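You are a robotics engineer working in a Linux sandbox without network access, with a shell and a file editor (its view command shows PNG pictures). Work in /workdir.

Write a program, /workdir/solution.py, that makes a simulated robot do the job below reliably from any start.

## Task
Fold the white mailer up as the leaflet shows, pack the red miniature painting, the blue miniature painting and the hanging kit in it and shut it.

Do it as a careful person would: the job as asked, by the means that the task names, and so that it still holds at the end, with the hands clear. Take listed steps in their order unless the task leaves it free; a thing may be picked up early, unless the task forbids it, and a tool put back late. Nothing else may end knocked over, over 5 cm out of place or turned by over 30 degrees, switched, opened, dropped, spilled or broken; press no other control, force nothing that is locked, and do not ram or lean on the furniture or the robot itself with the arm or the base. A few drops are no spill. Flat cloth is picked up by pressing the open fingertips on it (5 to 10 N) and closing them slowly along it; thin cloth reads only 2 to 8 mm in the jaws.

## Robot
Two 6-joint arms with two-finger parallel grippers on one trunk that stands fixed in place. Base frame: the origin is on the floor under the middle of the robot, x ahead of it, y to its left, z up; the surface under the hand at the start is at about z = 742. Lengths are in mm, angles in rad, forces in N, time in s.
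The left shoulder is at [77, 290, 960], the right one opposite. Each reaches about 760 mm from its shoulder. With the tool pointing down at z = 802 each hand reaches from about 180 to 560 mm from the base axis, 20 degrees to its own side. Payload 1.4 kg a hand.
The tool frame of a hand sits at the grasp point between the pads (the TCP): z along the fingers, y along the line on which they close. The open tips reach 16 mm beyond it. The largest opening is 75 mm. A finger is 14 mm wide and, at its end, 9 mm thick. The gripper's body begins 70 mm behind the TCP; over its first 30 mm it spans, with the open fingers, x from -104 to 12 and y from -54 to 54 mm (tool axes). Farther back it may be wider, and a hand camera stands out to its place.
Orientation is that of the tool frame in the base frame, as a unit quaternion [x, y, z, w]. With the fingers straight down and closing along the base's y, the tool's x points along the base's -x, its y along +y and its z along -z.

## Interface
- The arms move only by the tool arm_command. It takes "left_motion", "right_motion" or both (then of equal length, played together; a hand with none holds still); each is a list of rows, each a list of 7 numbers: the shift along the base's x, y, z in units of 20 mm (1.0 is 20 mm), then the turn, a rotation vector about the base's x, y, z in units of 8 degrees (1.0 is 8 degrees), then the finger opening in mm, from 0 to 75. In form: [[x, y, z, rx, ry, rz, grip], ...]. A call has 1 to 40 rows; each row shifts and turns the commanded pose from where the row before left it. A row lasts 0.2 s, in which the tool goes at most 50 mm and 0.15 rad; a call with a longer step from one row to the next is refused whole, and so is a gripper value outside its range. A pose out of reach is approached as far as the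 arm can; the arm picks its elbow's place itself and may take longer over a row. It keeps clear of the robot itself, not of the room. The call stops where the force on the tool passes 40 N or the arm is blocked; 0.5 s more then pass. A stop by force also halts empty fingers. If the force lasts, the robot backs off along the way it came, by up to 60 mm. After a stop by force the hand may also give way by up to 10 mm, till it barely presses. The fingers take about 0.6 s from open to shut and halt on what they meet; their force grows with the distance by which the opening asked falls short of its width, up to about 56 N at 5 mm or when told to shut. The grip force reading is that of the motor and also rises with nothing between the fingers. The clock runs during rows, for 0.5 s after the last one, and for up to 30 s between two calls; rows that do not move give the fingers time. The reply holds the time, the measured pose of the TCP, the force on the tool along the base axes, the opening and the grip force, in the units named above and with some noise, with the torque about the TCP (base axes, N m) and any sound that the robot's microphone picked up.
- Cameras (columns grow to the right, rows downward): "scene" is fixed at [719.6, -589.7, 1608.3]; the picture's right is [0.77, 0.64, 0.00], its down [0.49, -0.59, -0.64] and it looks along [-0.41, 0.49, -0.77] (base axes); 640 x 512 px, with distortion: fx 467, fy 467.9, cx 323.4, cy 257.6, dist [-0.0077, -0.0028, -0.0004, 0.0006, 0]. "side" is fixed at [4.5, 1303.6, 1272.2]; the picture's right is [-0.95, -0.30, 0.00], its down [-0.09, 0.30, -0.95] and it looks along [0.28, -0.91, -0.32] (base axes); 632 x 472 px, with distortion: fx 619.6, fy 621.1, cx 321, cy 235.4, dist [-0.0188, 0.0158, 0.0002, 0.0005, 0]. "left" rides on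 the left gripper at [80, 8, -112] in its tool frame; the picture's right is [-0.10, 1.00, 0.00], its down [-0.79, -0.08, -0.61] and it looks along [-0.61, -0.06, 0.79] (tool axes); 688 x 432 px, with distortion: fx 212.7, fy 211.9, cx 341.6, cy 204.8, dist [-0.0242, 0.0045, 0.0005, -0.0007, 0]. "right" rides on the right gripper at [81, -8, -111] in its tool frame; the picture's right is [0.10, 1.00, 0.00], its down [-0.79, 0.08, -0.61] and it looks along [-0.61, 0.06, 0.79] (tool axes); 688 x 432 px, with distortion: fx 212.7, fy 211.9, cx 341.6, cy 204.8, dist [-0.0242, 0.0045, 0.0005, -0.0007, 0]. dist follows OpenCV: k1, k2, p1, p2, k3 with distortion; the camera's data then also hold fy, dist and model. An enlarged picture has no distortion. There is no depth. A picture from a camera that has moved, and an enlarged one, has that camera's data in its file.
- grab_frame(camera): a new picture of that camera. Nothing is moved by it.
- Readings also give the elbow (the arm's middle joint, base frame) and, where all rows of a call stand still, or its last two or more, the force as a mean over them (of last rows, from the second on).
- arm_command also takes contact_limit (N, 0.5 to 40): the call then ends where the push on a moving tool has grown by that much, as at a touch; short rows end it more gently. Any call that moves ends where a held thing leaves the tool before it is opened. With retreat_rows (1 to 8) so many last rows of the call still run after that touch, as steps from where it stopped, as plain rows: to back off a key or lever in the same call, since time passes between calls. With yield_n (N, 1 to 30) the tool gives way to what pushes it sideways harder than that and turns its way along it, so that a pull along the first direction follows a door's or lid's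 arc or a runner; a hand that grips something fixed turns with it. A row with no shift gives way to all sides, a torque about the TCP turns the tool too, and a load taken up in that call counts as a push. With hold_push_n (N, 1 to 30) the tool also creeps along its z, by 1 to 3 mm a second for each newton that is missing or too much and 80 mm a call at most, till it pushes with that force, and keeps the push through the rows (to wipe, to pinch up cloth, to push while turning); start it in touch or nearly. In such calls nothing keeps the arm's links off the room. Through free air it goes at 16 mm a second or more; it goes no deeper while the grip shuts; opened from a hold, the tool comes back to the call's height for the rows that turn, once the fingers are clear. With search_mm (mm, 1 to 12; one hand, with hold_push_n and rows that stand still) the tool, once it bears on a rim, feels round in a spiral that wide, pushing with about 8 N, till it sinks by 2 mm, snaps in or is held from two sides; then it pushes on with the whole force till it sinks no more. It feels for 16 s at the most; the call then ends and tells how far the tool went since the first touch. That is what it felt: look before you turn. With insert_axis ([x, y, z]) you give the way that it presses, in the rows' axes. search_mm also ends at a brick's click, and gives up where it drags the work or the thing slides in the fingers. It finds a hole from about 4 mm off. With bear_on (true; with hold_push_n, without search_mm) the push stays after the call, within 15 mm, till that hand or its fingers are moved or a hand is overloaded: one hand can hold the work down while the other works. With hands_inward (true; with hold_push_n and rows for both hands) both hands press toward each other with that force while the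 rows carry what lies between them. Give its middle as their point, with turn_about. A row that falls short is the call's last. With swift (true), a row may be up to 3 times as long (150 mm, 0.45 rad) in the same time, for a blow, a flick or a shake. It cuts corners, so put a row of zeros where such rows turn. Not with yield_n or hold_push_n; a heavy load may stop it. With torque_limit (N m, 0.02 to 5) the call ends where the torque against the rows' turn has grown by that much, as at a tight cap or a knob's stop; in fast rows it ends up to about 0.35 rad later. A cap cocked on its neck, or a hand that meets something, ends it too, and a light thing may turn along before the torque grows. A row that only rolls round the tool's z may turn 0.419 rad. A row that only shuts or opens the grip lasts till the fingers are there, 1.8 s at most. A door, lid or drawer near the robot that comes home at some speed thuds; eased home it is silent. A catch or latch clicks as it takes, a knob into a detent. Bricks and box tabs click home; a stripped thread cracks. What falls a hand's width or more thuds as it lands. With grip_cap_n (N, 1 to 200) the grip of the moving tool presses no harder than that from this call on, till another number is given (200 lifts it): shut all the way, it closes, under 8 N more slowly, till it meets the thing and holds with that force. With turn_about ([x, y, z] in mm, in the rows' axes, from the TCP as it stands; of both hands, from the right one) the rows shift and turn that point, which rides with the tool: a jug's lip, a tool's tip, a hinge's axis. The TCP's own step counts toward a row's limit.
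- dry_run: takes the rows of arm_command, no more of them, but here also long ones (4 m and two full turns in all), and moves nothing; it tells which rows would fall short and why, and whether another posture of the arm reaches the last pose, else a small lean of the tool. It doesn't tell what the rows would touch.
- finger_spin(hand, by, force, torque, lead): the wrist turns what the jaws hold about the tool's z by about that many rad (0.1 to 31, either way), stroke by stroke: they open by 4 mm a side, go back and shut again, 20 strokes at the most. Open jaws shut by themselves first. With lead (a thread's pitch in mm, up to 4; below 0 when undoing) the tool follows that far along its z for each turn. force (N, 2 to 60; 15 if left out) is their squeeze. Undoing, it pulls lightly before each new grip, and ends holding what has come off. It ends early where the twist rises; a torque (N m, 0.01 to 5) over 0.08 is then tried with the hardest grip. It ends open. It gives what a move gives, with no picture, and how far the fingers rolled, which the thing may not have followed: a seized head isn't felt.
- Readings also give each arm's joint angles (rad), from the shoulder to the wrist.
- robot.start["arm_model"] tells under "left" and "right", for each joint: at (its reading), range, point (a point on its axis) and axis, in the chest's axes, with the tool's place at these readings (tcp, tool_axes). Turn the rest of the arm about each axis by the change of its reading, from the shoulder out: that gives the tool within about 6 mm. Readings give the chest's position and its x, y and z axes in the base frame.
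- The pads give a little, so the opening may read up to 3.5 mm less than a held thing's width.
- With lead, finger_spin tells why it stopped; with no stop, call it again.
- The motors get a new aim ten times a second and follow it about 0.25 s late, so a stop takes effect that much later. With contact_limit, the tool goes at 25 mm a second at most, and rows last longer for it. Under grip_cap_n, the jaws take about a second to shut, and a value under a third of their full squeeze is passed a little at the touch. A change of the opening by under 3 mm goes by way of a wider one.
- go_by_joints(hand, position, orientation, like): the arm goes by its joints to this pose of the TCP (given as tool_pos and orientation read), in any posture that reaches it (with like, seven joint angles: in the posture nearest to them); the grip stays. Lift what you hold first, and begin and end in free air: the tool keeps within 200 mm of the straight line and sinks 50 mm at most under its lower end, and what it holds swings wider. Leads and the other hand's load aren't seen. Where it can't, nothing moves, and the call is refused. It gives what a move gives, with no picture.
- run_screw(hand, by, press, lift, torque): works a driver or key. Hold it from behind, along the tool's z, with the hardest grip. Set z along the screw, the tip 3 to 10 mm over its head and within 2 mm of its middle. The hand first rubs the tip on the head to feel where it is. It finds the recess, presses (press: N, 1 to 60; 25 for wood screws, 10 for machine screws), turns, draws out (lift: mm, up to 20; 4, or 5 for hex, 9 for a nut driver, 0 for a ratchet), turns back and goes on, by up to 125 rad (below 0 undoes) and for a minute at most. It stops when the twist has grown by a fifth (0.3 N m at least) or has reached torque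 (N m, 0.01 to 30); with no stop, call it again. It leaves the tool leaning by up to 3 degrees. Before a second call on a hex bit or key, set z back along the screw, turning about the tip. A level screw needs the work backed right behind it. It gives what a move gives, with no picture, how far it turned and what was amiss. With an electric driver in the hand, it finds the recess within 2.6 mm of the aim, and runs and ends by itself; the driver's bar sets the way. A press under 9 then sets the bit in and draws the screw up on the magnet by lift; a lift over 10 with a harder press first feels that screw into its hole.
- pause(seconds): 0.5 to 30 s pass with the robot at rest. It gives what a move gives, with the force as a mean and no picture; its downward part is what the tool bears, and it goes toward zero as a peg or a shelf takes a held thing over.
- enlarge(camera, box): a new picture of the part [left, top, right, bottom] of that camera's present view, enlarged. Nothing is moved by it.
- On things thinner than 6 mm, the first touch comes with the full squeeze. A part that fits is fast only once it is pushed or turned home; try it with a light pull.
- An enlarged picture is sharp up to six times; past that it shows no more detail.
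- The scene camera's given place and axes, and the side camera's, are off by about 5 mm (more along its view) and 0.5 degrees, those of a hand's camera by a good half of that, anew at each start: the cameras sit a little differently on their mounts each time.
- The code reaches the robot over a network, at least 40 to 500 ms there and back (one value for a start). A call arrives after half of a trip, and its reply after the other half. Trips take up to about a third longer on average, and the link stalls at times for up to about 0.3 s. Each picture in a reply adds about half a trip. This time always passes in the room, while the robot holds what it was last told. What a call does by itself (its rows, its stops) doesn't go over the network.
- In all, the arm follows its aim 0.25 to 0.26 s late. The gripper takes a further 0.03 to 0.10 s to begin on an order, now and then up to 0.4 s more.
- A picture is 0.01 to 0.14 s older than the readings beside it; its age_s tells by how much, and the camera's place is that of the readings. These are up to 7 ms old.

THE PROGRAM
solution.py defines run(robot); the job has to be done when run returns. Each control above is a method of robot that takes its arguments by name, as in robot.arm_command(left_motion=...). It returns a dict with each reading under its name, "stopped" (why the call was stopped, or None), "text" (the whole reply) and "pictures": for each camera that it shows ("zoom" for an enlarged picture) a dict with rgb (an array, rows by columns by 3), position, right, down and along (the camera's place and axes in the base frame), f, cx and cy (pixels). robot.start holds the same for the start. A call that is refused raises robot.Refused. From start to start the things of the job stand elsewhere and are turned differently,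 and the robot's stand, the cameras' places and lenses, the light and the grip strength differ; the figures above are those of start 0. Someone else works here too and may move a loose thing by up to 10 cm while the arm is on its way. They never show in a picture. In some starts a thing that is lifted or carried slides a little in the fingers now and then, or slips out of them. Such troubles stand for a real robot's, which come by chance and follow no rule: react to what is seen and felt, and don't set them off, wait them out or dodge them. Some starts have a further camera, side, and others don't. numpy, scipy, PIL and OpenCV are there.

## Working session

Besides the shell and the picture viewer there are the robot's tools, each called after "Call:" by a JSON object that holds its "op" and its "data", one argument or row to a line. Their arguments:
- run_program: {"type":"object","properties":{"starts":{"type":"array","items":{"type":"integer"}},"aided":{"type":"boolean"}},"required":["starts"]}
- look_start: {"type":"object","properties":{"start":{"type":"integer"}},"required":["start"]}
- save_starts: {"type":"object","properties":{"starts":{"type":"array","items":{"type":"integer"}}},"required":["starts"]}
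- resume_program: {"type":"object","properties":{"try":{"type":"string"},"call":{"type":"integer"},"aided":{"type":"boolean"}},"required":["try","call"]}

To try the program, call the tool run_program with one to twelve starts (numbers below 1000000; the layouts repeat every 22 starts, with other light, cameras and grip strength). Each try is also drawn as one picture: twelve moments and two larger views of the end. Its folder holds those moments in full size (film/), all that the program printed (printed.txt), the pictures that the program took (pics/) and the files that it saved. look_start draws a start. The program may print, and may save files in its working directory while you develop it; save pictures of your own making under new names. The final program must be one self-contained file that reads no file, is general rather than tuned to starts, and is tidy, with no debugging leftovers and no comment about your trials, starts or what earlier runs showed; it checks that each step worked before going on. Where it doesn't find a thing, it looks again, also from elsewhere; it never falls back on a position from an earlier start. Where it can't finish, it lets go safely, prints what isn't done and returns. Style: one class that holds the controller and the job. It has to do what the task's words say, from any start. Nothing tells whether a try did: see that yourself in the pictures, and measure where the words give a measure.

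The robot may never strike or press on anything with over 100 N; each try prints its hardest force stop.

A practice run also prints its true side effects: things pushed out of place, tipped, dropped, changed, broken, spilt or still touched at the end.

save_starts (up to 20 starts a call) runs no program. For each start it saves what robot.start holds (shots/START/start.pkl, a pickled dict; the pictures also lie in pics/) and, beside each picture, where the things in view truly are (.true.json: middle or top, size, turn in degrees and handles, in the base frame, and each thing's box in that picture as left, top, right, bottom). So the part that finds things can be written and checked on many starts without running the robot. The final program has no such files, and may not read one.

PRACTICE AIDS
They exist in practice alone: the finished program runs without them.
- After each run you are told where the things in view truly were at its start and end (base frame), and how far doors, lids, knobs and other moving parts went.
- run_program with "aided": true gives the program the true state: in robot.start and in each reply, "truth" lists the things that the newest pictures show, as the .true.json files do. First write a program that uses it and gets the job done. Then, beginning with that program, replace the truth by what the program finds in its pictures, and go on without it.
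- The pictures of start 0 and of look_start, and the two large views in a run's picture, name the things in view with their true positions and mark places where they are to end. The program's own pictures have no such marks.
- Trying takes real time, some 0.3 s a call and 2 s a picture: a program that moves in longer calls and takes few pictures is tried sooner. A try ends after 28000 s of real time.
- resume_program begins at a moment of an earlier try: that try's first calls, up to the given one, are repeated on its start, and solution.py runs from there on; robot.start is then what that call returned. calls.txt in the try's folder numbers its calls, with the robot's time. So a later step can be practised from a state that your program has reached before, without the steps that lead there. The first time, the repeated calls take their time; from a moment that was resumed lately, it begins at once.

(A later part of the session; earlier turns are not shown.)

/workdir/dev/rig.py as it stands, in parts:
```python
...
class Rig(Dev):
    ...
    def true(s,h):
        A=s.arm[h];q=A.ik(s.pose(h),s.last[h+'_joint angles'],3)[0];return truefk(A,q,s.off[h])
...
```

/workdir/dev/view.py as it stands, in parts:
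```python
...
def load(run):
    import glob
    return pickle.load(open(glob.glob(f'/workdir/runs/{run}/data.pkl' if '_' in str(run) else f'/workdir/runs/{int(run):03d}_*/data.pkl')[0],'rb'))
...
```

```bash
cd /workdir; cp solution.py /tmp/solution_102n.py; python3 dev/ns.py 102; grep -B2 -A2 '!!' runs/102_*/notes.txt | cut -c1-220 | grep -v "^--" | head -70; grep inside runs/102_start184/notes.txt
```

```text
176 L0 P P P fl F51 d d B82F88 d d be98 fe92 be97 fe91 n q q [87 69 91 c2] q q q [86 68 93 c4] in in in w98 w100 T50 B88L95 [1194]
177 L1 P P SHOVE fl F57 d d B83F89 d d be99 fe89 be99 fe92 n q q q [87 65 90 c2] q q q q [87 66 88 c4] in in in w98 w96 T54 B89L95 [1169]
178 L2 P P fl F54 d B81F89 d d be99 fe91 be96 fe91 n q q q [87 60 91 c2] q q q [86 61 78 c4] in in in w98 w97 T52 B89L96 [1101]
179 L3 P P fl F53 d B82F89 d d be98 fe93 be97 fe92 n q q q [86 71 80 c2] q q q [86 82 101 c4] in in in (s0.27 ev153) w103 w99 T51 B89L93 [1177]
181 L5 P P P fl F56 d B80F94 d d be100 fe92 be98 fe91 n q q q [86 70 90 c2] q q q q [87 61 86 c4] in in in w97 w97 T53 B89L97 [1194]
182 L6 P P P fl F55 d d B82F88 d d be99 fe89 be98 fe91 n q q q q [87 55 99 c2] q q q [87 62 91 c4] in in in w99 w99 T54 B87L94 [1164]
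183 L7 P P fl F49 d d B84F94 d d be99 fe90 be95 fe89 n q q q q [86 70 89 c2] q q q q [87 71 93 c4] in in in w99 w97 T49 B89L92 [1162]
184 L8 P P fl F57 d d B81F93 d d be99 fe92 be96 fe92 n q q q [86 65 90 c2] q q q q [86 62 104 c4] in in in w97 w96 T52 B88L93 [1169]
185 L9 P P P fl F54 d d B81F89 d d be96 fe91 be97 fe92 n q q q q [87 65 90 c2] q q q q [86 60 83 c4] in in in w97 w99 T53 B88L91 [1130]
186 L10 P P fl F57 d d d B84F95 d d be101 fe-39 fe92 be97 fe-37 fe-38 fe93 n q q q [87 66 94 c2] q q q q [87 64 87 c4] in in in w98 w97 T54 B88L98 [1292]
188 L12 P P P fl F56 d B84F90 d d be100 fe93 be102 fe95 n q q q q [87 64 91 c2] q q q [87 60 95 c4] in in in w97 w97 T52 B88L97 [1220]
190 L14 P P fl F62 d B81F90 d d be98 fe88 be98 fe93 n q q q q [88 66 95 c2] q q q [86 60 84 c4] in in in w92 w98 w98 T52 B88L97 [1091]
runs/102_start177/notes.txt-[823] c2 stroked
runs/102_start177/notes.txt-[830] c2 squeezed
runs/102_start177/notes.txt:[834] c2 !! stopped in row 18 (right hand): the force on the tool passed its limit at 40 N (the readin []
runs/102_start177/notes.txt-[834] c2 stroked
runs/102_start177/notes.txt-[840] c4 squeezed
runs/102_start177/notes.txt-[1126] c4 ready_lid
runs/102_start177/notes.txt-[1135] c4 backed
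runs/102_start177/notes.txt:[1145] c4 !! stopped in row 6 (left hand): the held thing left the tool; the commanded pose is now the  []
runs/102_start177/notes.txt:[1150] c4 !! stopped in row 2 (left hand): the held thing left the tool; the commanded pose is now the  []
runs/102_start177/notes.txt-[1156] c4 lid down
runs/102_start177/notes.txt-[1169] c4 seen ev293 s0.65 [ -5. 347.   1.] back:89 lid:95
runs/102_start178/notes.txt-[629] c0 stroked
runs/102_start178/notes.txt-[636] c0 squeezed
runs/102_start178/notes.txt:[640] c0 !! stopped in row 19 (left hand): the force on the tool passed its limit at 40 N (the reading []
runs/102_start178/notes.txt-[640] c0 stroked
runs/102_start178/notes.txt-[645] c0 squeezed
runs/102_start178/notes.txt-[746] c2 stroked
runs/102_start178/notes.txt-[753] c2 squeezed
runs/102_start178/notes.txt:[758] c2 !! stopped in row 23 (right hand): the force on the tool passed its limit at 40 N (the readin []
runs/102_start178/notes.txt-[758] c2 stroked
runs/102_start178/notes.txt-[764] c4 squeezed
runs/102_start181/notes.txt-[157] c0 get_ready
runs/102_start181/notes.txt-[157] c0 plan 38.07085634633024 [('right', 1, -8, 0), (40, 25, 0)] (0, 0, np.float64(-12.095845028295335))
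runs/102_start181/notes.txt:[198] c0 !! stopped in row 14 (left hand): the arm was blocked (hand on something outside); the comman []
runs/102_start181/notes.txt-[205] c0 seen ev537 s0.85 [165. 420.  75.] back:0 front:-1
runs/102_start181/notes.txt-[205] c0 plan 30.803124776111634 [('right', 1, 5, 0), (55, 0, 0)] (0, 0, np.float64(-15.85069902757958))
runs/102_start181/notes.txt-[517] c0 back ear set
runs/102_start181/notes.txt-[519] c0 seen ev309 s0.66 [  4. 386.   0.] back:72 right back ear:100 right front ear:-36
runs/102_start181/notes.txt:[530] c0 !! None ["right hand out of reach, approached as far as the arm can: row 3 (row 3: the arm would meet the robot's body; short by 22.0 mm and 0.0 rad)"]
runs/102_start181/notes.txt-[539] c0 front ear over
runs/102_start181/notes.txt-[542] c0 front ear set
runs/102_start181/notes.txt-[597] c0 back ear set
runs/102_start181/notes.txt-[599] c0 seen ev269 s0.66 [ -0. 389.   1.] back:68 left back ear:98 left front ear:-35
runs/102_start181/notes.txt:[609] c0 !! None ["left hand out of reach, approached as far as the arm can: row 3 (row 3: the arm would meet the robot's body; short by 7.0 mm and 0.0 rad)"]
runs/102_start181/notes.txt-[617] c0 front ear over
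runs/102_start181/notes.txt-[621] c0 front ear set
runs/102_start181/notes.txt-[1148] c4 ready_lid
runs/102_start181/notes.txt-[1159] c4 backed
runs/102_start181/notes.txt:[1172] c4 !! stopped in row 2 (left hand): the held thing left the tool; the commanded pose is now the  []
runs/102_start181/notes.txt:[1174] c4 !! stopped in row 2 (left hand): the held thing left the tool; the commanded pose is now the  []
runs/102_start181/notes.txt-[1180] c4 lid down
runs/102_start181/notes.txt-[1194] c4 seen ev285 s0.59 [ -6. 340.  -0.] back:89 lid:97
runs/102_start183/notes.txt-[491] c0 back ear set
runs/102_start183/notes.txt-[493] c0 seen ev279 s0.66 [ -0. 385.   1.] back:72 right back ear:99 right front ear:-34
runs/102_start183/notes.txt:[503] c0 !! None ["right hand out of reach, approached as far as the arm can: row 2 (row 2: the arm would meet the robot's body; short by 4.0 mm and 0.0 rad)"]
runs/102_start183/notes.txt-[511] c0 front ear over
runs/102_start183/notes.txt-[515] c0 front ear set
runs/102_start183/notes.txt-[1120] c4 ready_lid
runs/102_start183/notes.txt-[1130] c4 backed
runs/102_start183/notes.txt:[1140] c4 !! stopped in row 6 (left hand): the held thing left the tool; the commanded pose is now the  []
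runs/102_start183/notes.txt-[1149] c4 lid down
runs/102_start183/notes.txt-[1162] c4 seen ev290 s0.56 [ -1. 349.  -1.] back:89 lid:92
runs/102_start184/notes.txt-[1127] c4 ready_lid
runs/102_start184/notes.txt-[1136] c4 backed
runs/102_start184/notes.txt:[1150] c4 !! stopped in row 2 (left hand): the held thing left the tool; the commanded pose is now the  []
runs/102_start184/notes.txt-[1155] c4 lid down
runs/102_start184/notes.txt-[1169] c4 seen ev295 s0.57 [ -5. 334.  -0.] back:88 lid:93
runs/102_start186/notes.txt-[523] c0 back ear set
runs/102_start186/notes.txt-[525] c0 seen ev333 s0.66 [  1. 384.  -1.] back:77 right back ear:101 right front ear:-38
runs/102_start186/notes.txt:[532] c0 !! None ["right hand out of reach, approached as far as the arm can: row 1 (row 1: the arm would meet the robot's body; short by 16.0 mm and 0.0 rad)"]
runs/102_start186/notes.txt:[533] c0 !! None ["right hand out of reach, approached as far as the arm can: row 1 (row 1: the arm would meet the robot's body; short by 12.0 mm and 0.0 rad)"]
runs/102_start186/notes.txt-[539] c0 front ear over
runs/102_start186/notes.txt-[543] c0 front ear set
runs/102_start186/notes.txt-[624] c0 back ear set
runs/102_start186/notes.txt-[627] c0 seen ev281 s0.68 [  1. 383.  -0.] back:69 left back ear:97 left front ear:-37
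runs/102_start186/notes.txt:[636] c0 !! None ["left hand out of reach, approached as far as the arm can: row 1 (row 1: the arm would meet the robot's body; short by 18.0 mm and 0.0 rad)"]
runs/102_start186/notes.txt:[637] c0 !! None ["left hand out of reach, approached as far as the arm can: row 1 (row 1: the arm would meet the robot's body; short by 11.0 mm and 0.0 rad)"]
runs/102_start186/notes.txt-[644] c0 front ear over
runs/102_start186/notes.txt-[647] c0 front ear set
runs/102_start186/notes.txt-[650] c0 seen ev279 s0.69 [  1. 384.  -0.] back:69 left back ear:97 left front ear:-37
[883] c4 inside red miniature painting (array([-2.9,  6.9,  1.4]), np.float64(0.9709190606651983))
[913] c4 inside blue miniature painting (array([-3.2,  8.6,  0.6]), np.float64(0.9429835811270785))
[944] c4 inside hanging kit (array([-1.1,  9.2,  0.6]), np.float64(0.5820755398242095))
```

View /workdir/runs/102_start184/film.png

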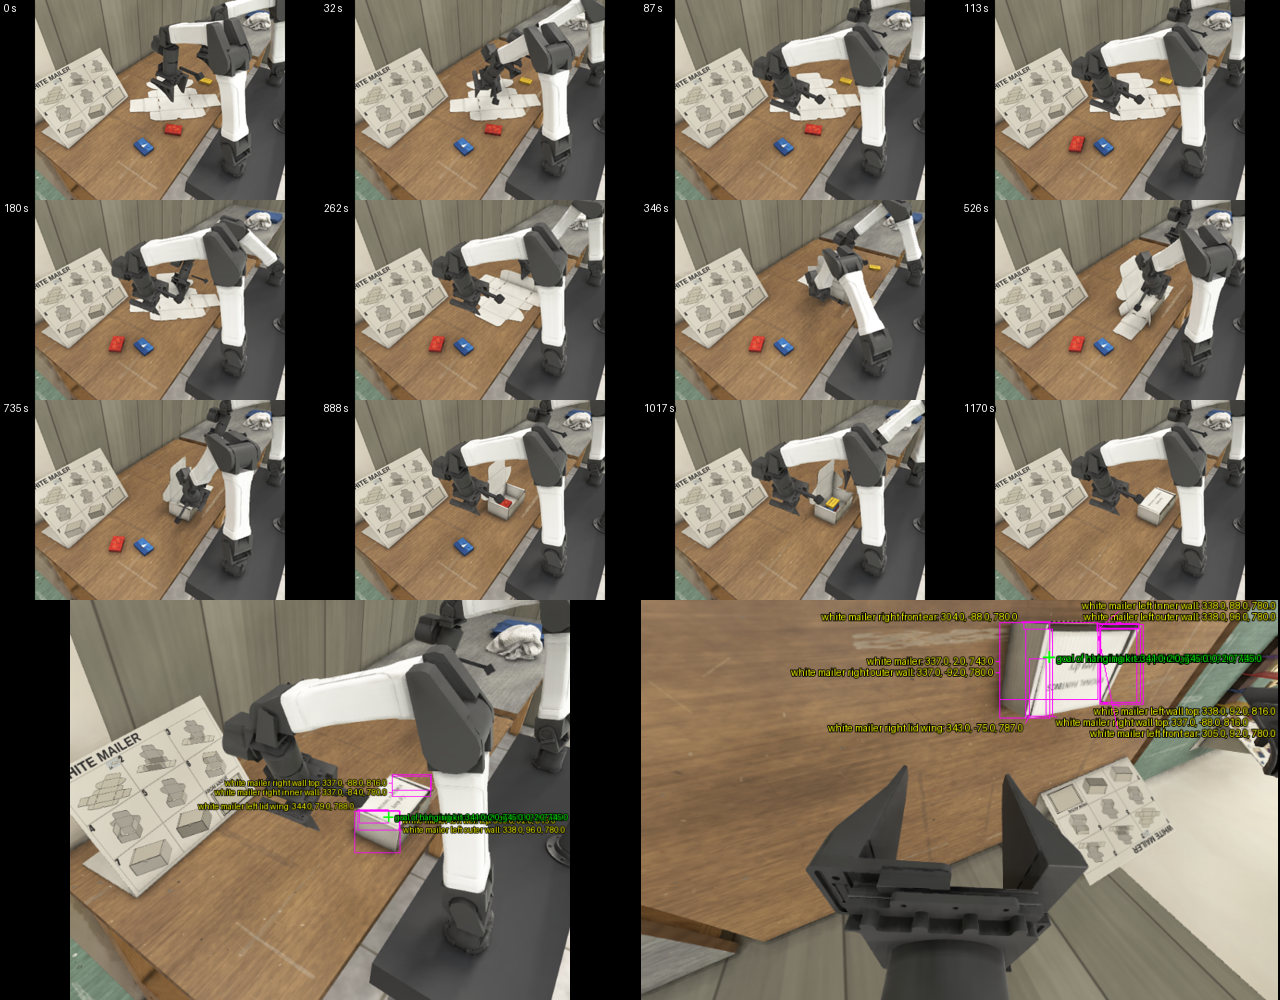

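```bash
cd /workdir; grep -H '!!' runs/102_*/notes.txt | grep -v "left the tool" | cut -c6-230; echo; sed -n '/get_ready/,/raise_front/p' runs/102_start181/notes.txt | cut -c1-200; echo; sed -n '/ walls/,/left end/p' runs/102_start186/notes.txt | cut -c1-160 | head -60; grep -H "seen.*front ear.*front ear" runs/102_*/notes.txt | awk -F: '!s[$1]++' | cut -c6-220
```

```text
102_start177/notes.txt:[834] c2 !! stopped in row 18 (right hand): the force on the tool passed its limit at 40 N (the readin []
102_start178/notes.txt:[640] c0 !! stopped in row 19 (left hand): the force on the tool passed its limit at 40 N (the reading []
102_start178/notes.txt:[758] c2 !! stopped in row 23 (right hand): the force on the tool passed its limit at 40 N (the readin []
102_start181/notes.txt:[198] c0 !! stopped in row 14 (left hand): the arm was blocked (hand on something outside); the comman []
102_start181/notes.txt:[530] c0 !! None ["right hand out of reach, approached as far as the arm can: row 3 (row 3: the arm would meet the robot's body; short by 22.0 mm and 0.0 rad)"]
102_start181/notes.txt:[609] c0 !! None ["left hand out of reach, approached as far as the arm can: row 3 (row 3: the arm would meet the robot's body; short by 7.0 mm and 0.0 rad)"]
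102_start183/notes.txt:[503] c0 !! None ["right hand out of reach, approached as far as the arm can: row 2 (row 2: the arm would meet the robot's body; short by 4.0 mm and 0.0 rad)"]
102_start186/notes.txt:[532] c0 !! None ["right hand out of reach, approached as far as the arm can: row 1 (row 1: the arm would meet the robot's body; short by 16.0 mm and 0.0 rad)"]
102_start186/notes.txt:[533] c0 !! None ["right hand out of reach, approached as far as the arm can: row 1 (row 1: the arm would meet the robot's body; short by 12.0 mm and 0.0 rad)"]
102_start186/notes.txt:[636] c0 !! None ["left hand out of reach, approached as far as the arm can: row 1 (row 1: the arm would meet the robot's body; short by 18.0 mm and 0.0 rad)"]
102_start186/notes.txt:[637] c0 !! None ["left hand out of reach, approached as far as the arm can: row 1 (row 1: the arm would meet the robot's body; short by 11.0 mm and 0.0 rad)"]
102_start186/notes.txt:[658] c0 !! None ["left hand out of reach, approached as far as the arm can: row 1 (row 1: the arm would meet the robot's body; short by 20.0 mm and 0.0 rad)"]
102_start186/notes.txt:[659] c0 !! None ["left hand out of reach, approached as far as the arm can: row 1 (row 1: the arm would meet the robot's body; short by 11.0 mm and 0.0 rad)"]

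[157] c0 get_ready
[157] c0 plan 38.07085634633024 [('right', 1, -8, 0), (40, 25, 0)] (0, 0, np.float64(-12.095845028295335))
[198] c0 !! stopped in row 14 (left hand): the arm was blocked (hand on something outside); the comman []
[205] c0 seen ev537 s0.85 [165. 420.  75.] back:0 front:-1
[205] c0 plan 30.803124776111634 [('right', 1, 5, 0), (55, 0, 0)] (0, 0, np.float64(-15.85069902757958))
[258] c0 flicked
[264] c0 stroked
[271] c0 seen ev546 s0.70 [165. 421.  75.] back:0 front:56
[271] c0 raise_front

[425] c0 walls
[425] c0 drag ('right', 0, 0) 16 20
[455] c0 seen ev550 s0.61 [  7. 386.  24.] back:85 front:91
[455] c0 drag ('right', 0, 180) 6 6
[478] c0 seen ev611 s0.61 [  1. 386.  -0.] back:85 front:90
[482] c0 seen ev648 s0.65 [ -0. 386.  -0.] back:84 left front ear:-39 left back ear:-26 right front ear:-38 right back ear:-26
[482] c0 stand_walls
[515] c0 back ear over
[523] c0 back ear set
[525] c0 seen ev333 s0.66 [  1. 384.  -1.] back:77 right back ear:101 right front ear:-38
[532] c0 !! None ["right hand out of reach, approached as far as the arm can: row 1 (row 1: the arm would meet the robot's body; short by 16.0 mm and 0.0 rad)"]
[533] c0 !! None ["right hand out of reach, approached as far as the arm can: row 1 (row 1: the arm would meet the robot's body; short by 12.0 mm and 0.0 rad)"]
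[539] c0 front ear over
[543] c0 front ear set
[546] c0 seen ev292 s0.62 [-10. 401.   3.] back:78 right back ear:99 right front ear:-39
[564] c0 front ear over
[568] c0 front ear set
[570] c0 seen ev294 s0.64 [ -8. 399.   2.] back:78 right back ear:99 right front ear:92
[580] c0 seen ev618 s0.59 [ -8. 397.   2.] back:78 left front ear:-39 left back ear:-28 right front ear:91 right back ear:96
[580] c0 right end 1
[605] c0 seen ev288 s0.61 [  1. 383.  -0.] back:78
[616] c0 back ear over
[624] c0 back ear set
[627] c0 seen ev281 s0.68 [  1. 383.  -0.] back:69 left back ear:97 left front ear:-37
[636] c0 !! None ["left hand out of reach, approached as far as the arm can: row 1 (row 1: the arm would meet the robot's body; short by 18.0 mm and 0.0 rad)"]
[637] c0 !! None ["left hand out of reach, approached as far as the arm can: row 1 (row 1: the arm would meet the robot's body; short by 11.0 mm and 0.0 rad)"]
[644] c0 front ear over
[647] c0 front ear set
[650] c0 seen ev279 s0.69 [  1. 384.  -0.] back:69 left back ear:97 left front ear:-37
[658] c0 !! None ["left hand out of reach, approached as far as the arm can: row 1 (row 1: the arm would meet the robot's body; short by 20.0 mm and 0.0 rad)"]
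[659] c0 !! None ["left hand out of reach, approached as far as the arm can: row 1 (row 1: the arm would meet the robot's body; short by 11.0 mm and 0.0 rad)"]
[665] c0 front ear over
[669] c0 front ear set
[672] c0 seen ev271 s0.68 [ 13. 398.  -4.] back:71 left back ear:97 left front ear:-38
[691] c0 front ear over
[695] c0 front ear set
[697] c0 seen ev269 s0.67 [ 11. 396.  -3.] back:72 left back ear:98 left front ear:93
[710] c0 nudged
[712] c0 seen ev271 s0.68 [ 10. 396.  -2.] back:89
[712] c0 left ears
[722] c0 down
[725] c0 up
[727] c0 side 15
[728] c0 side 32
[729] c0 side 55
[730] c0 side 80
[757] c0 side 100
[758] c0 side 118
[760] c0 side 137
[761] c0 side 157
[766] c0 squeezed
[770] c0 stroked
[776] c0 squeezed
[782] c0 stroked
[789] c0 squeezed
[793] c2 stroked
[804] c2 seating
[806] c2 seated
[808] c2 seen ev206 s0.63 [ 11. 392.  -2.] back:88 left outer:87 left top:66 left inner:94
[818] c2 seen ev513 s0.62 [ 12. 391.  -2.] back:88 right front ear:91 right back ear:98
102_start176/notes.txt:[437] c0 seen ev400 s0.67 [150. 417.  90.] back:82 front:88 left front ear:-14 left back ear:-16 right front ear:-15 right back ear:-18
102_start177/notes.txt:[424] c0 seen ev451 s0.66 [148. 419.  88.] back:83 front:89 left front ear:-17 left back ear:-18 right front ear:-18 right back ear:-18
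102_start178/notes.txt:[353] c0 seen ev416 s0.65 [148. 420.  90.] back:81 front:89 left front ear:-17 left back ear:-24 right front ear:-17 right back ear:-27
102_start179/notes.txt:[364] c0 seen ev308 s0.62 [147. 421.  89.] back:82 front:89 left front ear:-16 left back ear:-27 right front ear:-18 right back ear:-27
102_start181/notes.txt:[418] c0 seen ev378 s0.60 [153. 422.  90.] back:80 front:94 left front ear:-37 left back ear:-18 right front ear:-38 right back ear:-18
102_start182/notes.txt:[416] c0 seen ev389 s0.68 [150. 424.  90.] back:82 front:88 left front ear:-13 left back ear:-18 right front ear:-16 right back ear:-18
102_start183/notes.txt:[396] c0 seen ev407 s0.63 [148. 423.  90.] back:84 front:94 left front ear:-37 left back ear:-22 right front ear:-38 right back ear:-18
102_start184/notes.txt:[392] c0 seen ev401 s0.65 [150. 422.  90.] back:81 front:93 left front ear:-34 left back ear:-18 right front ear:-37 right back ear:-18
102_start185/notes.txt:[383] c0 seen ev430 s0.65 [147. 420.  90.] back:81 front:89 left front ear:-17 left back ear:-18 right front ear:-18 right back ear:-18
102_start186/notes.txt:[425] c0 seen ev450 s0.66 [151. 420.  89.] back:84 front:95 left front ear:-42 left back ear:-30 right front ear:-42 right back ear:-29
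102_start188/notes.txt:[391] c0 seen ev466 s0.66 [151. 420.  88.] back:84 front:90 left front ear:-20 left back ear:-22 right front ear:-18 right back ear:-25
102_start190/notes.txt:[333] c0 seen ev428 s0.57 [150. 419.  89.] back:81 front:90 left front ear:-24 left back ear:-18 right front ear:-25 right back ear:-26
```

```bash
cd /workdir; for r in 084_start26 089_start48 090_start4 091_start4 092_start4 093_start4 096_start4 099_start26; do echo "=== $r"; (cat runs/$r/log.txt 2>/dev/null || cat runs/$r/notes.txt 2>/dev/null) | cut -c1-200 | head -42; done | head -230; python3 - <<'E'
import json
for t in json.load(open('/workdir/shots/4/pics/000_scene.true.json')):
    if 'leaf' in t['name'] or t['name']=='white mailer': print(t)
E
```

```text
=== 084_start26
   calibrated 18 [60.6 59.4 45.9 44.4 22.2 29.  12.4 21.1 15.  16.5  7.8  6.3 13.8 12.2 19.6  9.7 34.8 18. ] [-0.  -0.2 -0.3  0.3  0.  -0.1] [ 0.2 -0.3  0.3 -0.1  0.   0.1] [-34.  471.2  11.2]
    #25 look | dM [-9.6 -2.2  0. ] 
   spotted red miniature painting [-265.   290.6  139. ] 1.34
   spotted blue miniature painting [-112.9  240.4   51.7] 0.52
   spotted hanging kit [349.5 483.   40.3] 2.38
   spotted hanging kit [346.6 481.1  40.8] 2.23
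== ready call 95 t=129.3
   plan 21.92 right (0, 0, -24)
[177] flicked l:[-51.9  19.3   1.7] l51 p-9 F[ 2.7  0.5 21.7] w0.0 r:[ -24.1 -153.8   24.1] l8 p8 F[-1.6  1.5 -0.9] w0.0
    #42 flicked B=1 L=1 | dM [44.8 57.5 46. ] 
[183] stroked l:[-53.   16.5   2. ] l51 p-9 F[-1.9  0.8 27.6] w0.0 r:[ 57.5 -26.8  56.6] l10 p20 F[ 0.4 -1.1 -0.1] w0.0
    #43 stroked lfe=1 B=1 L=1 | dM [43.4 55.7 46. ] 
    #50 look L=1 | dM [30.9 49.  47. ] tilt1
== front call 125 t=195.3
ABORT front
=== 089_start48
   calibrated 18 [65.8 69.9 42.9 42.6 26.5 19.8 13.6 18.5 18.  19.8  9.1  7.9 18.3 13.4 27.1  7.4 41.9 23.8] [-17.8 469.3   9.4]
   calibrated 12 [ 31.2  27.7  32.2  24.5  55.   15.8   6.7  21.2  54.8  34.4  75.2 110.6] [-78.9 431.8  23.6]
   !! 66 None ['heard: thud, thud']
   calibrated 12 [29.7 47.1  6.8 53.7 17.9 22.7 38.9 39.9 54.8 37.1 82.2 40.5] [ 19.1 434.6  52.6]
Stopped: the cameras could not be matched with the arms. Not done: finding the things, lifting the front wall, standing the front and back walls up, folding the side walls, packing, folding the wings 
   !! 87 None ['right hand out of reach, approached as far as the arm can: row 9 (row 9: joint 4 at its end (1 is at the shoulder); short by 5.0 mm and 0.0 rad)']
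=== 090_start4
0 1.8 [  8. 471.   2.] None {'lfe': 0.3, 'rfe': 0.4, 'lt': 0.4, 'li': 0.4, 'lbe': 0.3}
a 4.8 [  8. 474.   3.] {'name': 'leaflet', 'centre': [736.0, 282.0, 875.0], 'size': [420.0, 193.0, 265.0], 'yaw': -87.0, 'tilt': 0, 'foot_top_z': [742.0, 1007.0]} {'lfe': 0.6, 'rfe': 0.4, 'lt': 0.4, '
a place is out of reach of the left hand
b 4.8 [  8. 474.   3.] {'name': 'leaflet', 'centre': [735.0, 283.0, 875.0], 'size': [420.0, 193.0, 265.0], 'yaw': -87.0, 'tilt': 0, 'foot_top_z': [742.0, 1007.0]} {'lfe': 0.5, 'rfe': 0.4, 'lt': 0.4, '
    #6 scene L=1? | dM [0.2 6.  3. ] 
    #7 side L=1? | dM [0.2 6.  3. ] 
p 20.8 [  7. 490.   9.] None {'lfe': 0.3, 'rfe': -0.6, 'lt': 0.5, 'li': 0.4, 'lbe': 0.3, 'rbe': -0.6, 'B': 0.4, 'L': 1.2, 'T': -0.5}
p 31.8 [  1. 485.  10.] None {'lfe': 0.3, 'rfe': -0.5, 'lt': 0.5, 'li': 0.4, 'lbe': 0.3, 'rbe': -0.4, 'B': 0.4, 'L': 1.2, 'T': -0.5}
p 42.8 [ -5. 481.  11.] None {'lfe': 0.3, 'rfe': -0.4, 'lt': 0.5, 'li': 0.4, 'lo': 0.3, 'lbe': 0.4, 'rbe': -0.6, 'B': 0.4, 'L': 1.2, 'T': -0.5}
=== 091_start4
   calibrated 4 [1.7 3.1 1.8 7.9] [  1.3 466.2   2.9]
   leaflet [-320.  635.    2.] 0.76 16
        9.4 true box [  8. 477.   5.] {}
   draw [ 39.1 -51.9] 166.87 (np.float64(-152.95657822707534), np.float64(632.8284084724545))
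   !! 12 stopped in row 1 (right hand): the force on the tool passed its limit at 40 N (the readings are from after the stop); the commanded pose is now the measured one []
[20] barred l:[-145.9  174.1   20.8] l17 p44 F[0.1 0.2 0.1] w0.0 r:[47.2  5.8 22.3] l0 p2 F[-2.   2.7  1.8] w0.0
      true leaflet [-285.6  636.9    5. ] 0
       barred 19.5 true box [ 12. 486.   8.] {'L': 1.2}
   !! 13 stopped in row 7 (right hand): the force on the tool passed its limit at 40 N (the readings are from after the stop); the commanded pose is now the measured one []
[22] pressed l:[-145.8  173.9   20.5] l17 p44 F[-0.3  0.2 -0.6] w0.0 r:[45.  11.4 23.6] l1 p3 F[-1.6  2.6 -0.3] w0.0
      true leaflet [-282.3  637.7    4. ] 0
       pressed 21.6 true box [ 15. 484.   7.] {'L': 1.3}
   !! 14 stopped in row 12 (right hand): the force on the tool passed its limit at 40 N (the readings are from after the stop); the commanded pose is now the measured one []
[25] drawn l:[-145.8  173.8   20.5] l17 p44 F[-1.  -0.1  0.6] w0.0 r:[49.4  2.2 22.3] l0 p1 F[-1.   0.8 -0.1] w0.0
      true leaflet [-271.3  637.7    4. ] 0
       drawn 24.6 true box [ 21. 479.   6.] {'L': 1.3}
   !! 15 stopped in row 3 (right hand): the force on the tool passed its limit at 40 N (the readings are from after the stop); the commanded pose is now the measured one []
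[26] drawn l:[-145.8  173.8   20.4] l17 p44 F[-0.6  0.4  0.3] w0.0 r:[51.5 -1.1 22.6] l0 p0 F[-0.8  1.4 -0.4] w0.0
      true leaflet [-270.3  637.7    4. ] 0
       drawn 25.9 true box [ 22. 479.   6.] {'L': 1.2}
   !! 16 stopped in row 4 (right hand): the force on the tool passed its limit at 40 N (the readings are from after the stop); the commanded pose is now the measured one []
[27] drawn l:[-145.6  173.9   20.6] l17 p44 F[0.  0.1 0.5] w0.0 r:[ 57.2 -11.5  21.3] l-0 p-0 F[0.3 0.3 0. ] w0.0
      true leaflet [-269.3  637.7    4. ] 0
       drawn 27.4 true box [ 23. 479.   6.] {'L': 1.2}
   !! 17 stopped in row 5 (right hand): the force on the tool passed its limit at 40 N (the readings are from after the stop); the commanded pose is now the measured one []
[29] drawn l:[-145.6  173.8   20.5] l17 p44 F[-0.3  0.5  0.5] w0.0 r:[ 63.9 -23.   20.2] l-0 p-1 F[-0.7  0.3 -0.9] w0.0
      true leaflet [-267.9  637.6    3. ] 0
       drawn 29.1 true box [ 24. 479.   6.] {'L': 1.2}
   calibrated 4 [0.9 0.9 1.1 0.8] [ 20.  468.    6.3]
   leaflet [-340.  615.    4.] 0.76 11
        42.0 true box [ 18. 468.   5.] {'L': 1.2}
   draw [ 34.6 -42.7] 197.63 (np.float64(-147.90965056016074), np.float64(620.4127305567935))
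[50] barred l:[-150.7  169.8   21. ] l21 p43 F[-0.8 -3.   0.6] w0.0 r:[49.   1.1 11.6] l0 p0 F[-0.5  4.3  1. ] w0.0
      true leaflet [-274.6  615.9    5. ] 0
       barred 50.5 true box [ 17. 464.   6.] {}
[53] pressed l:[-150.6  169.9   21.2] l21 p43 F[-1.3 -2.   0.6] w0.0 r:[45.8 10.   7.6] l1 p2 F[-1.4  1.6 15.8] w0.0
      true leaflet [-273.6  616.9    5. ] 0
       pressed 53.3 true box [ 18. 466.   6.] {}
   !! 32 stopped in row 2 (right hand): the force on the tool passed its limit at 40 N (the readings are from after the stop); the commanded pose is now the measured one []
[54] drawn l:[-150.2  170.1   22. ] l21 p43 F[ 0.9  0.  -0.8] w0.0 r:[44.5 10.8 14.1] l1 p2 F[-1.6  5.  -0.2] w0.0
      true leaflet [-273.6  616.9    5. ] 0
       drawn 54.3 true box [ 17. 467.   6.] {'L': 0.9}
=== 092_start4
   calibrated 2 [0.3 0.1] [  4.1 473.4   5.8]
   leaflet (array([-290.3,  628.6,    5.3]), 63)
        7.8 true box [  8. 476.   4.] {}
   draw [ 67.9 -80.1] 173.69 (np.float64(-116.23514602889287), np.float64(632.5945331710669))
   !! 11 None ["right hand out of reach, approached as far as the arm can: row 8 (row 8: the arm would meet the robot's body; short by 0.0 mm and 0.0 rad)"]
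[16] pressed l:[-106.   171.5   28.9] l19 p43 F[ 0.3 -1.   1.4] w0.0 r:[53.4  3.4  3. ] l0 p0 F[ 3.5 -9.9  3.4] w0.0
       pressed 16.3 true box [ 11. 483.   7.] {'L': 1.3}
   !! 12 stopped in row 2 (left hand): the force on the tool changed by as much as was asked; the commanded pose now lies on the row's line, as far along as the tool got []
[18] felt l:[-107.   170.7   24.2] l19 p42 F[-2.5 -3.   0. ] w0.0 r:[49.5  7.3  2.9] l1 p1 F[ 0.6 -0.1  2.2] w0.0
       felt 17.5 true box [ 14. 481.   7.] {'L': 1.3}
   !! 13 None ['left hand out of reach, approached as far as the arm can: row 1 (row 1: the arm would meet the other arm; short by 12.0 mm and 0.0 rad)']
[19] barred l:[-107.6  171.5   24.4] l19 p42 F[ 0.8  0.5 -0.5] w0.0 r:[47.2  9.2  2.7] l1 p2 F[-1.9  7.2  8.2] w0.0
       barred 18.7 true box [ 18. 479.   6.] {'L': 1.2}
   !! 14 stopped in row 2 (right hand): the force on the tool passed its limit at 40 N (the readings are from after the stop); the commanded pose is now the measured one []
[20] drawn l:[-108.4  171.8   24.3] l19 p42 F[-0.7 -0.3  0.8] w0.0 r:[48.2 11.5  5.4] l1 p2 F[-1.6  1.6 -0.1] w0.0
       drawn 19.8 true box [ 19. 480.   6.] {'L': 1.4}
   !! 15 stopped in row 3 (right hand): the force on the tool passed its limit at 40 N (the readings are from after the stop); the commanded pose is now the measured one []
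[21] drawn l:[-108.7  172.    24.4] l19 p42 F[ 0.2  2.1 -0.3] w0.0 r:[48.1 11.2  5.7] l2 p4 F[ 0.8  0.4 -0.9] w0.0
       drawn 21.1 true box [ 21. 479.   6.] {'L': 1.5}
   !! 16 stopped in row 6 (right hand): the force on the tool passed its limit at 40 N (the readings are from after the stop); the commanded pose is now the measured one []
[23] drawn l:[-109.2  172.4   24.5] l19 p42 F[ 0.7  0.8 -0.6] w0.0 r:[49.4 12.   6.9] l4 p8 F[-0.7  1.8  0.4] w0.0
       drawn 23.0 true box [ 24. 477.   6.] {'L': 1.3}
   calibrated 2 [0.3 0.1] [ 14.1 466.4   8.4]
   leaflet (array([-335.1,  605.9,    6.3]), 15)
        34.1 true box [ 17. 470.   7.] {'L': 1.3}
   draw [ 59.5 -67.6] 179.84 (np.float64(-155.02673839622653), np.float64(613.8657100618881))
[43] pressed l:[-145.9  172.6   31.9] l22 p42 F[-0.2 -2.2  1.1] w0.0 r:[49.5  5.   5.3] l0 p1 F[-0.5 -0.   2.3] w0.0
      true leaflet [-276.6  615.9    5. ] 0
       pressed 42.9 true box [ 15. 463.   6.] {}
   !! 29 stopped in row 1 (right hand): the force on the tool passed its limit at 40 N (the readings are from after the stop); the commanded pose is now the measured one []
[44] felt l:[-146.1  173.1   31.6] l22 p42 F[-0.1 -1.1  0.1] w0.0 r:[49.1  7.3  8.8] l1 p2 F[-1.1  3.7 -0.7] w0.0
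      true leaflet [-275.6  615.9    5. ] 0
       felt 43.7 true box [ 16. 463.   6.] {'L': 0.9}
[45] barred l:[-145.2  172.3   40.8] l22 p42 F[ 1.9  4.  -3.5] w0.0 r:[48.8  7.3  8.3] l1 p1 F[-1.1  2.4  1.1] w0.0
      true leaflet [-276.6  615.9    5. ] 0
       barred 44.6 true box [ 14. 462.   6.] {'L': 0.9}
   !! 31 stopped in row 3 (right hand): the force on the tool passed its limit at 40 N (the readings are from after the stop); the commanded pose is now the measured one []
[46] drawn l:[-145.   172.5   40.1] l22 p42 F[0.1 0.2 0.5] w0.0 r:[50.2  7.2  7.5] l1 p2 F[ 0.4  0.8 -0.5] w0.0
      true leaflet [-276.6  614.9    5. ] 0
       drawn 45.9 true box [ 14. 461.   6.] {}
[48] drawn l:[-145.   172.5   40.2] l22 p42 F[ 0.6  1.1 -0.7] w0.0 r:[53.3  4.2  6.3] l3 p7 F[-1.8  3.2  8.1] w0.0
      true leaflet [-273.6  613.9    5. ] 0
=== 093_start4
   calibrated 2 [0.3 0.1] [  4.3 473.7   6. ]
['left', 'right']
(0, 0, np.float64(-19.1086846281543))
[14] near l:[-106.4  152.3   22.3] l18 p49 F[ 0.3 -0.   0.6] w0.0 r:[65.7 20.5 77.3] l50 p3 F[-0.1 -2.9  1. ] w0.0
       near box [  8. 483.   7.] None {'L': 1.4}
[18] pinned l:[-106.3  152.4   21.9] l18 p49 F[-0.4 -1.8  1. ] w0.0 r:[50.2 25.7  3.4] l47 p4 F[-2.4 -2.4 14.8] w0.0
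       pinned box [ 12. 487.   7.] None {'lo': 1.0, 'L': 1.0}
   !! 12 stopped in row 2 (right hand): the force on the tool passed its limit at 40 N (the readings are from after the stop); the commanded pose is now the measured one []
[19] push5 l:[-105.8  155.9   21.5] l19 p49 F[ 0.6  2.4 -0.2] w0.0 r:[47.  28.6 12.5] l50 p5 F[-0.7 -3.6  0.8] w0.0
       push5 box [ 12. 489.   7.] None {'L': 1.6}
[22] push20 l:[-102.6  219.    51.7] l21 p53 F[-1.9 -6.5  2. ] w0.0 r:[49.3 33.  12.1] l49 p5 F[-0.5  0.2  2.9] w0.0
       push20 box [ 21. 506.   7.] None {'L': 1.0}
[24] push35 l:[-103.2  239.9   63.1] l23 p55 F[-3.4 -9.   3.4] w0.0 r:[49.2 33.1 12.1] l49 p5 F[ 2.3 -0.8  2.5] w0.0
       push35 box [ 25. 523.   8.] None {'L': 1.1}
[26] push50 l:[-104.2  251.7   69.5] l21 p55 F[-3.1 -8.9  4.6] w0.0 r:[49.1 32.8 12. ] l49 p5 F[-0.1 -0.9  2.4] w0.0
       push50 box [ 26. 531.   9.] None {'L': 1.0}
   !! 16 stopped in row 3 (right hand): the force on the tool passed its limit at 40 N (the readings are from after the stop); the commanded pose is now the measured one []
[27] pull l:[-104.   250.2   71.1] l20 p55 F[-0.1 -0.9 -0.2] w0.0 r:[50.5 33.2 14.1] l49 p5 F[-0.2  5.2 -0.4] w0.0
       pull box [ 25. 530.   8.] None {'L': 1.3}
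[32] pull l:[-102.9  251.1   72.1] l21 p56 F[-0.4 -0.5  0.1] w0.0 r:[ 83.6 -13.9   3.2] l46 p2 F[ 5.   7.4 19.2] w0.0
       pull box [ 29. 527.   6.] ('leaf', array([-263.6,  679.9,    5. ]), 'corner', array([-65. , 178.9])) {'rfe': 0.9, 'L': 1.1}
[33] pull l:[-100.9  251.7   73.5] l22 p56 F[ 0.5 -0.5  0. ] w0.0 r:[ 91.5 -29.7   2.9] l46 p3 F[-1.   8.4 16.2] w0.0
       pull box [ 30. 523.   4.] ('leaf', array([-257.9,  683.6,    3. ]), 'corner', array([-66.1, 176.7])) {'rfe': 0.9, 'L': 1.2}
[35] off l:[-107.7  151.3   55.7] l19 p48 F[ 0.4  2.  -1.1] w0.0 r:[ 73.6 -29.6  60.8] l49 p2 F[ 0.5  3.3 -2.5] w0.0
       off box [ 24. 519.   3.] None {'L': 1.0}
   calibrated 2 [0.3 0.1] [ -2.1 520.    4.8]
[-351.2  672.3    4.6] [-125.   180.4    0. ] 12
        box [  3. 523.   3.] None {'L': 1.0}
        box [-21. 524.   3.] None {'L': 1.0}
=== 096_start4
   calibrated 2 [0.3 0.1] [  4.3 473.    5.8]
(0, 0, np.float64(-13.59203067552188))
   !! 10 None ['left hand out of reach, approached as far as the arm can: row 7 (row 7: the arm would meet the other arm; short by 11.0 mm and 0.052 rad)']
[13] near l:[-159.4   71.1  198.4] l5 p45 F[-1.1 -1.6 -1.1] w0.0 r:[-45.   30.1  78.4] l29 p22 F[ 5.7 -8.4  1.7] w0.0
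       near box [  8. 482.   6.] None {'L': 1.3}
   !! 13 stopped in row 10 (right hand): the force on the tool passed its limit at 40 N (the readings are from after the stop); the commanded pose is now the measured one []
[16] pinned l:[-159.8   71.1  198.7] l5 p45 F[ 0.4  0.5 -0.4] w0.0 r:[-62.1  48.7  15.8] l30 p23 F[-0.4  1.7  0.7] w0.0
       pinned box [  8. 486.   7.] None {'L': 1.4}
   !! 15 stopped in row 15 (right hand): the force on the tool passed its limit at 40 N (the readings are from after the stop) (forearm on the other arm); the commanded pose is now the measured one []
[20] tip0 l:[-139.5  148.5  193.3] l2 p58 F[0.3 0.9 0.5] w0.0 r:[-52.2  41.8  14.2] l27 p22 F[-0.7  1.8  0.6] w0.0
       tip0 box [  9. 486.   8.] None {'L': 1.5}
   !! 17 stopped in row 24 (right hand): the force on the tool passed its limit at 40 N (the readings are from after the stop); the commanded pose is now the measured one []
[26] tip4 l:[-111.4  275.7  203.7] l19 p77 F[ 1.9  3.8 -0.7] w0.0 r:[-45.6  35.   12.1] l27 p20 F[-0.4  0.7  1.7] w0.0
       tip4 box [ 13. 483.   8.] None {'L': 1.3}
   !! 19 stopped in row 15 (right hand): the force on the tool passed its limit at 40 N (the readings are from after the stop); the commanded pose is now the measured one []
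[30] tip8 l:[-102.   307.9  224.9] l40 p80 F[1.4 1.2 0.1] w0.0 r:[-43.3  28.5  13. ] l26 p19 F[-0.7  1.   0.6] w0.0
       tip8 box [ 16. 506.   8.] None {'L': 1.3}
   !! 21 stopped in row 12 (right hand): the force on the tool passed its limit at 40 N (the readings are from after the stop); the commanded pose is now the measured one []
[33] tip12 l:[-99.4 319.6 226.7] l40 p80 F[-0.1  0.4  0.1] w0.0 r:[-40.9  25.2  13.5] l25 p19 F[-1.9  1.5 -0.7] w0.0
       tip12 box [ 18. 516.   9.] None {'L': 1.1}
   !! 23 stopped in row 15 (right hand): the force on the tool passed its limit at 40 N (the readings are from after the stop); the commanded pose is now the measured one []
[37] tip16 l:[-98.9 333.6 217.5] l36 p78 F[-1.1 -1.5 -0.3] w0.0 r:[-40.   20.4  12.5] l25 p18 F[-1.   1.9  1.7] w0.0
       tip16 box [ 18. 529.   9.] None {'L': 1.1}
   !! 25 stopped in row 13 (right hand): the force on the tool passed its limit at 40 N (the readings are from after the stop); the commanded pose is now the measured one []
[41] tip8 l:[-102.2  306.5  205.6] l29 p78 F[-1.7 -2.1  0.9] w0.0 r:[-37.9  24.4  12. ] l24 p19 F[-0.4  1.5  0.1] w0.0
       tip8 box [ 18. 529.   9.] None {'L': 1.1}
   !! 27 stopped in row 11 (right hand): the force on the tool passed its limit at 40 N (the readings are from after the stop); the commanded pose is now the measured one []
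[44] tip0 l:[-109.7  278.6  176. ] l20 p77 F[-0.4 -1.  -0.1] w0.0 r:[-34.9  30.8  13.1] l24 p20 F[-0.3  2.8 -0.4] w0.0
       tip0 box [ 19. 528.   9.] ('leaf', array([-280.9,  672. ,    6. ]), 0, 'corner', array([-64. , 178.2])) {'L': 1.1}
   !! 29 stopped in row 1 (left hand): the arm was blocked (forearm on the other arm); the commanded pose is now the measured one ['left hand out of reach, approached as far as the arm can: row 1 (row
[45] off l:[-110.8  279.2  176.6] l20 p77 F[0.3 0.7 0.3] w0.0 r:[-34.4  31.4  13.3] l24 p20 F[-1.  -0.7 -0.2] w0.0
       off box [ 18. 528.   9.] ('leaf', array([-282.9,  671. ,    6. ]), 0, 'corner', array([-65.1, 177.4])) {'L': 1.1}
   calibrated 2 [0.3 0.1] [  4.3 524.8  11.8]
[-303.9  651.2    9. ] [-66.2 176.6   0. ] 67
        box [ 10. 527.  10.] None {'L': 1.1}
=== 099_start26
   calibrated 2 [0.2 0.1] [  1.8 470.7   5.7]
   leaflet (array([-349.9,  618.7,    5.7]), array([-125.3,  182. ,    0. ])) 11
  [20] rocked 0 box [ 12. 483.   8.] leaf [-286.3  635.7    4. ] corner [-64.6 178.1] {'L': 2.3}
   !! 14 stopped in row 2 (right hand): the arm was blocked (hand on something outside); the commanded pose is now the measured one []
  [21] rocked 1 box [ 13. 482.   8.] leaf [-284.6  632.9    5. ] corner [-64.  179.8] {}
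   !! 15 stopped in row 20 (right hand): the arm was blocked (hand on something outside); the commanded pose is now the measured one []
  [26] rocked 2 box [ 13. 481.   7.] leaf [-283.9  637.6    3. ] corner [-66.2 177. ] {}
   !! 16 stopped in row 20 (right hand): the arm was blocked (hand on something outside); the commanded pose is now the measured one []
  [31] rocked 3.5 box [ 12. 480.   5.] leaf [-278.6  644.6    2. ] corner [-65.5 178.3] {}
   !! 17 stopped in row 20 (right hand): the force on the tool passed its limit at 40 N (the readings are from after the stop); the commanded pose is now the measured one []
  [36] rocked 5 box [ 11. 480.   5.] leaf [-278.3  648.5    1. ] corner [-64.  178.4] {}
  [41] rocked 6 box [ 10. 479.   4.] leaf [-275.   652.5    0. ] corner [-62.7 178.3] {'L': 2.0}
   calibrated 2 [0.2 0.1] [ -6.6 469.8   6.1]
   leaflet (array([-299.6,  627.4,    2.6]), array([-64.8, 175.1,   0. ])) 66
   !! 31 None ['right hand out of reach, approached as far as the arm can: row 8 (row 8: the arm would meet the other arm; short by 25.0 mm and 0.052 rad)']
   !! 32 None ['right hand out of reach, approached as far as the arm can: row 1 (row 1: the arm would meet the other arm; short by 12.0 mm and 0.0 rad)']
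  [70] rocked 0 box [ -5. 472.   5.] {}
  [71] rocked 1 box [ -3. 472.   5.] {}
   !! 35 stopped in row 1 (right hand): the arm was blocked (hand on something outside); the commanded pose is now the measured one []
  [72] rocked 2 box [ -1. 474.   5.] {}
  [76] rocked 3.5 box [  2. 482.   5.] {'L': 1.7}
  [77] rocked 5 box [  1. 483.   5.] {'L': 1.8}
   !! 38 stopped in row 1 (right hand): the force on the tool passed its limit at 40 N (the readings are from after the stop); the commanded pose is now the measured one []
  [78] rocked 6 box [  2. 487.   5.] {}
   !! 39 None ['left hand out of reach, approached as far as the arm can: row 5 (row 5: the arm would meet the other arm; short by 12.0 mm and 0.0 rad)', 'right hand out of reach, approached as far as
   calibrated 2 [0.2 0.1] [ -1.9 469.1  12.2]
   leaflet (array([-344.7,  583.4,    9. ]), array([-101.3,  172.5,    0. ])) 17
   !! 53 stopped in row 6 (right hand): the force on the tool passed its limit at 40 N (the readings are from after the stop); the commanded pose is now the measured one []
  [105] rocked 0 box [ 20. 486.  17.] {'L': 3.6}
   !! 54 stopped in row 20 (right hand): the force on the tool passed its limit at 40 N (the readings are from after the stop); the commanded pose is now the measured one []
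  [110] rocked 1 box [ 29. 495.  19.] leaf [-291.3  580.    13. ] corner [-66.3 162.7] {'L': 4.1}
   !! 55 stopped in row 2 (right hand): the force on the tool passed its limit at 40 N (the readings are from after the stop); the commanded pose is now the measured one []
  [111] rocked 2 box [ 32. 498.  19.] leaf [-289.7  578.4   14. ] corner [-68.8 162.4] {'L': 3.6}
   !! 56 stopped in row 14 (right hand): the force on the tool passed its limit at 40 N (the readings are from after the stop); the commanded pose is now the measured one []
  [114] rocked 3.5 box [ 35. 507.  21.] leaf [-289.7  581.4   14. ] corner [-68.  160.2] {'L': 3.8}
  [119] rocked 5 box [ 33. 514.  21.] leaf [-294.3  590.    13. ] corner [-70.4 159. ] {'L': 2.8}
  [119] rocked 6 box [ 32. 513.  21.] leaf [-294.3  593.    13. ] corner [-68.  162.4] {'B': 2.6}
   calibrated 2 [0.2 0.1] [ 43.4 494.5  30.1]
   leaflet (array([-294.5,  518.5,   20.1]), array([-73.4, 154.1,   0. ])) 79
   !! 73 stopped in row 6 (right hand): the arm was blocked (hand on something outside); the commanded pose is now the measured one []
  [148] rocked 0 box [ 63. 494.  30.] {'L': 2.7}
  [153] rocked 1 box [ 67. 510.  32.] {'L': 2.3}Traceback (most recent call last):
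  File "<stdin>", line 3, in <module>
TypeError: string indices must be integers, not 'str'
```

```bash
cd /workdir; python3 - <<'E'
import cv2,numpy as np
a=[cv2.imread(f'shots/4/pics/000_{c}.png') for c in ('scene','side','left','right')]
a=[cv2.resize(x,(800,int(800*x.shape[0]/x.shape[1])),interpolation=cv2.INTER_CUBIC) for x in a]
S=np.zeros((640+503,1600,3),np.uint8)
S[:a[0].shape[0],:800]=a[0];S[:a[1].shape[0],800:]=a[1];S[640:640+a[2].shape[0],:800]=a[2];S[640:640+a[3].shape[0],800:]=a[3]
cv2.imwrite('/tmp/v.png',S)
E
```

```text
(no output)
```

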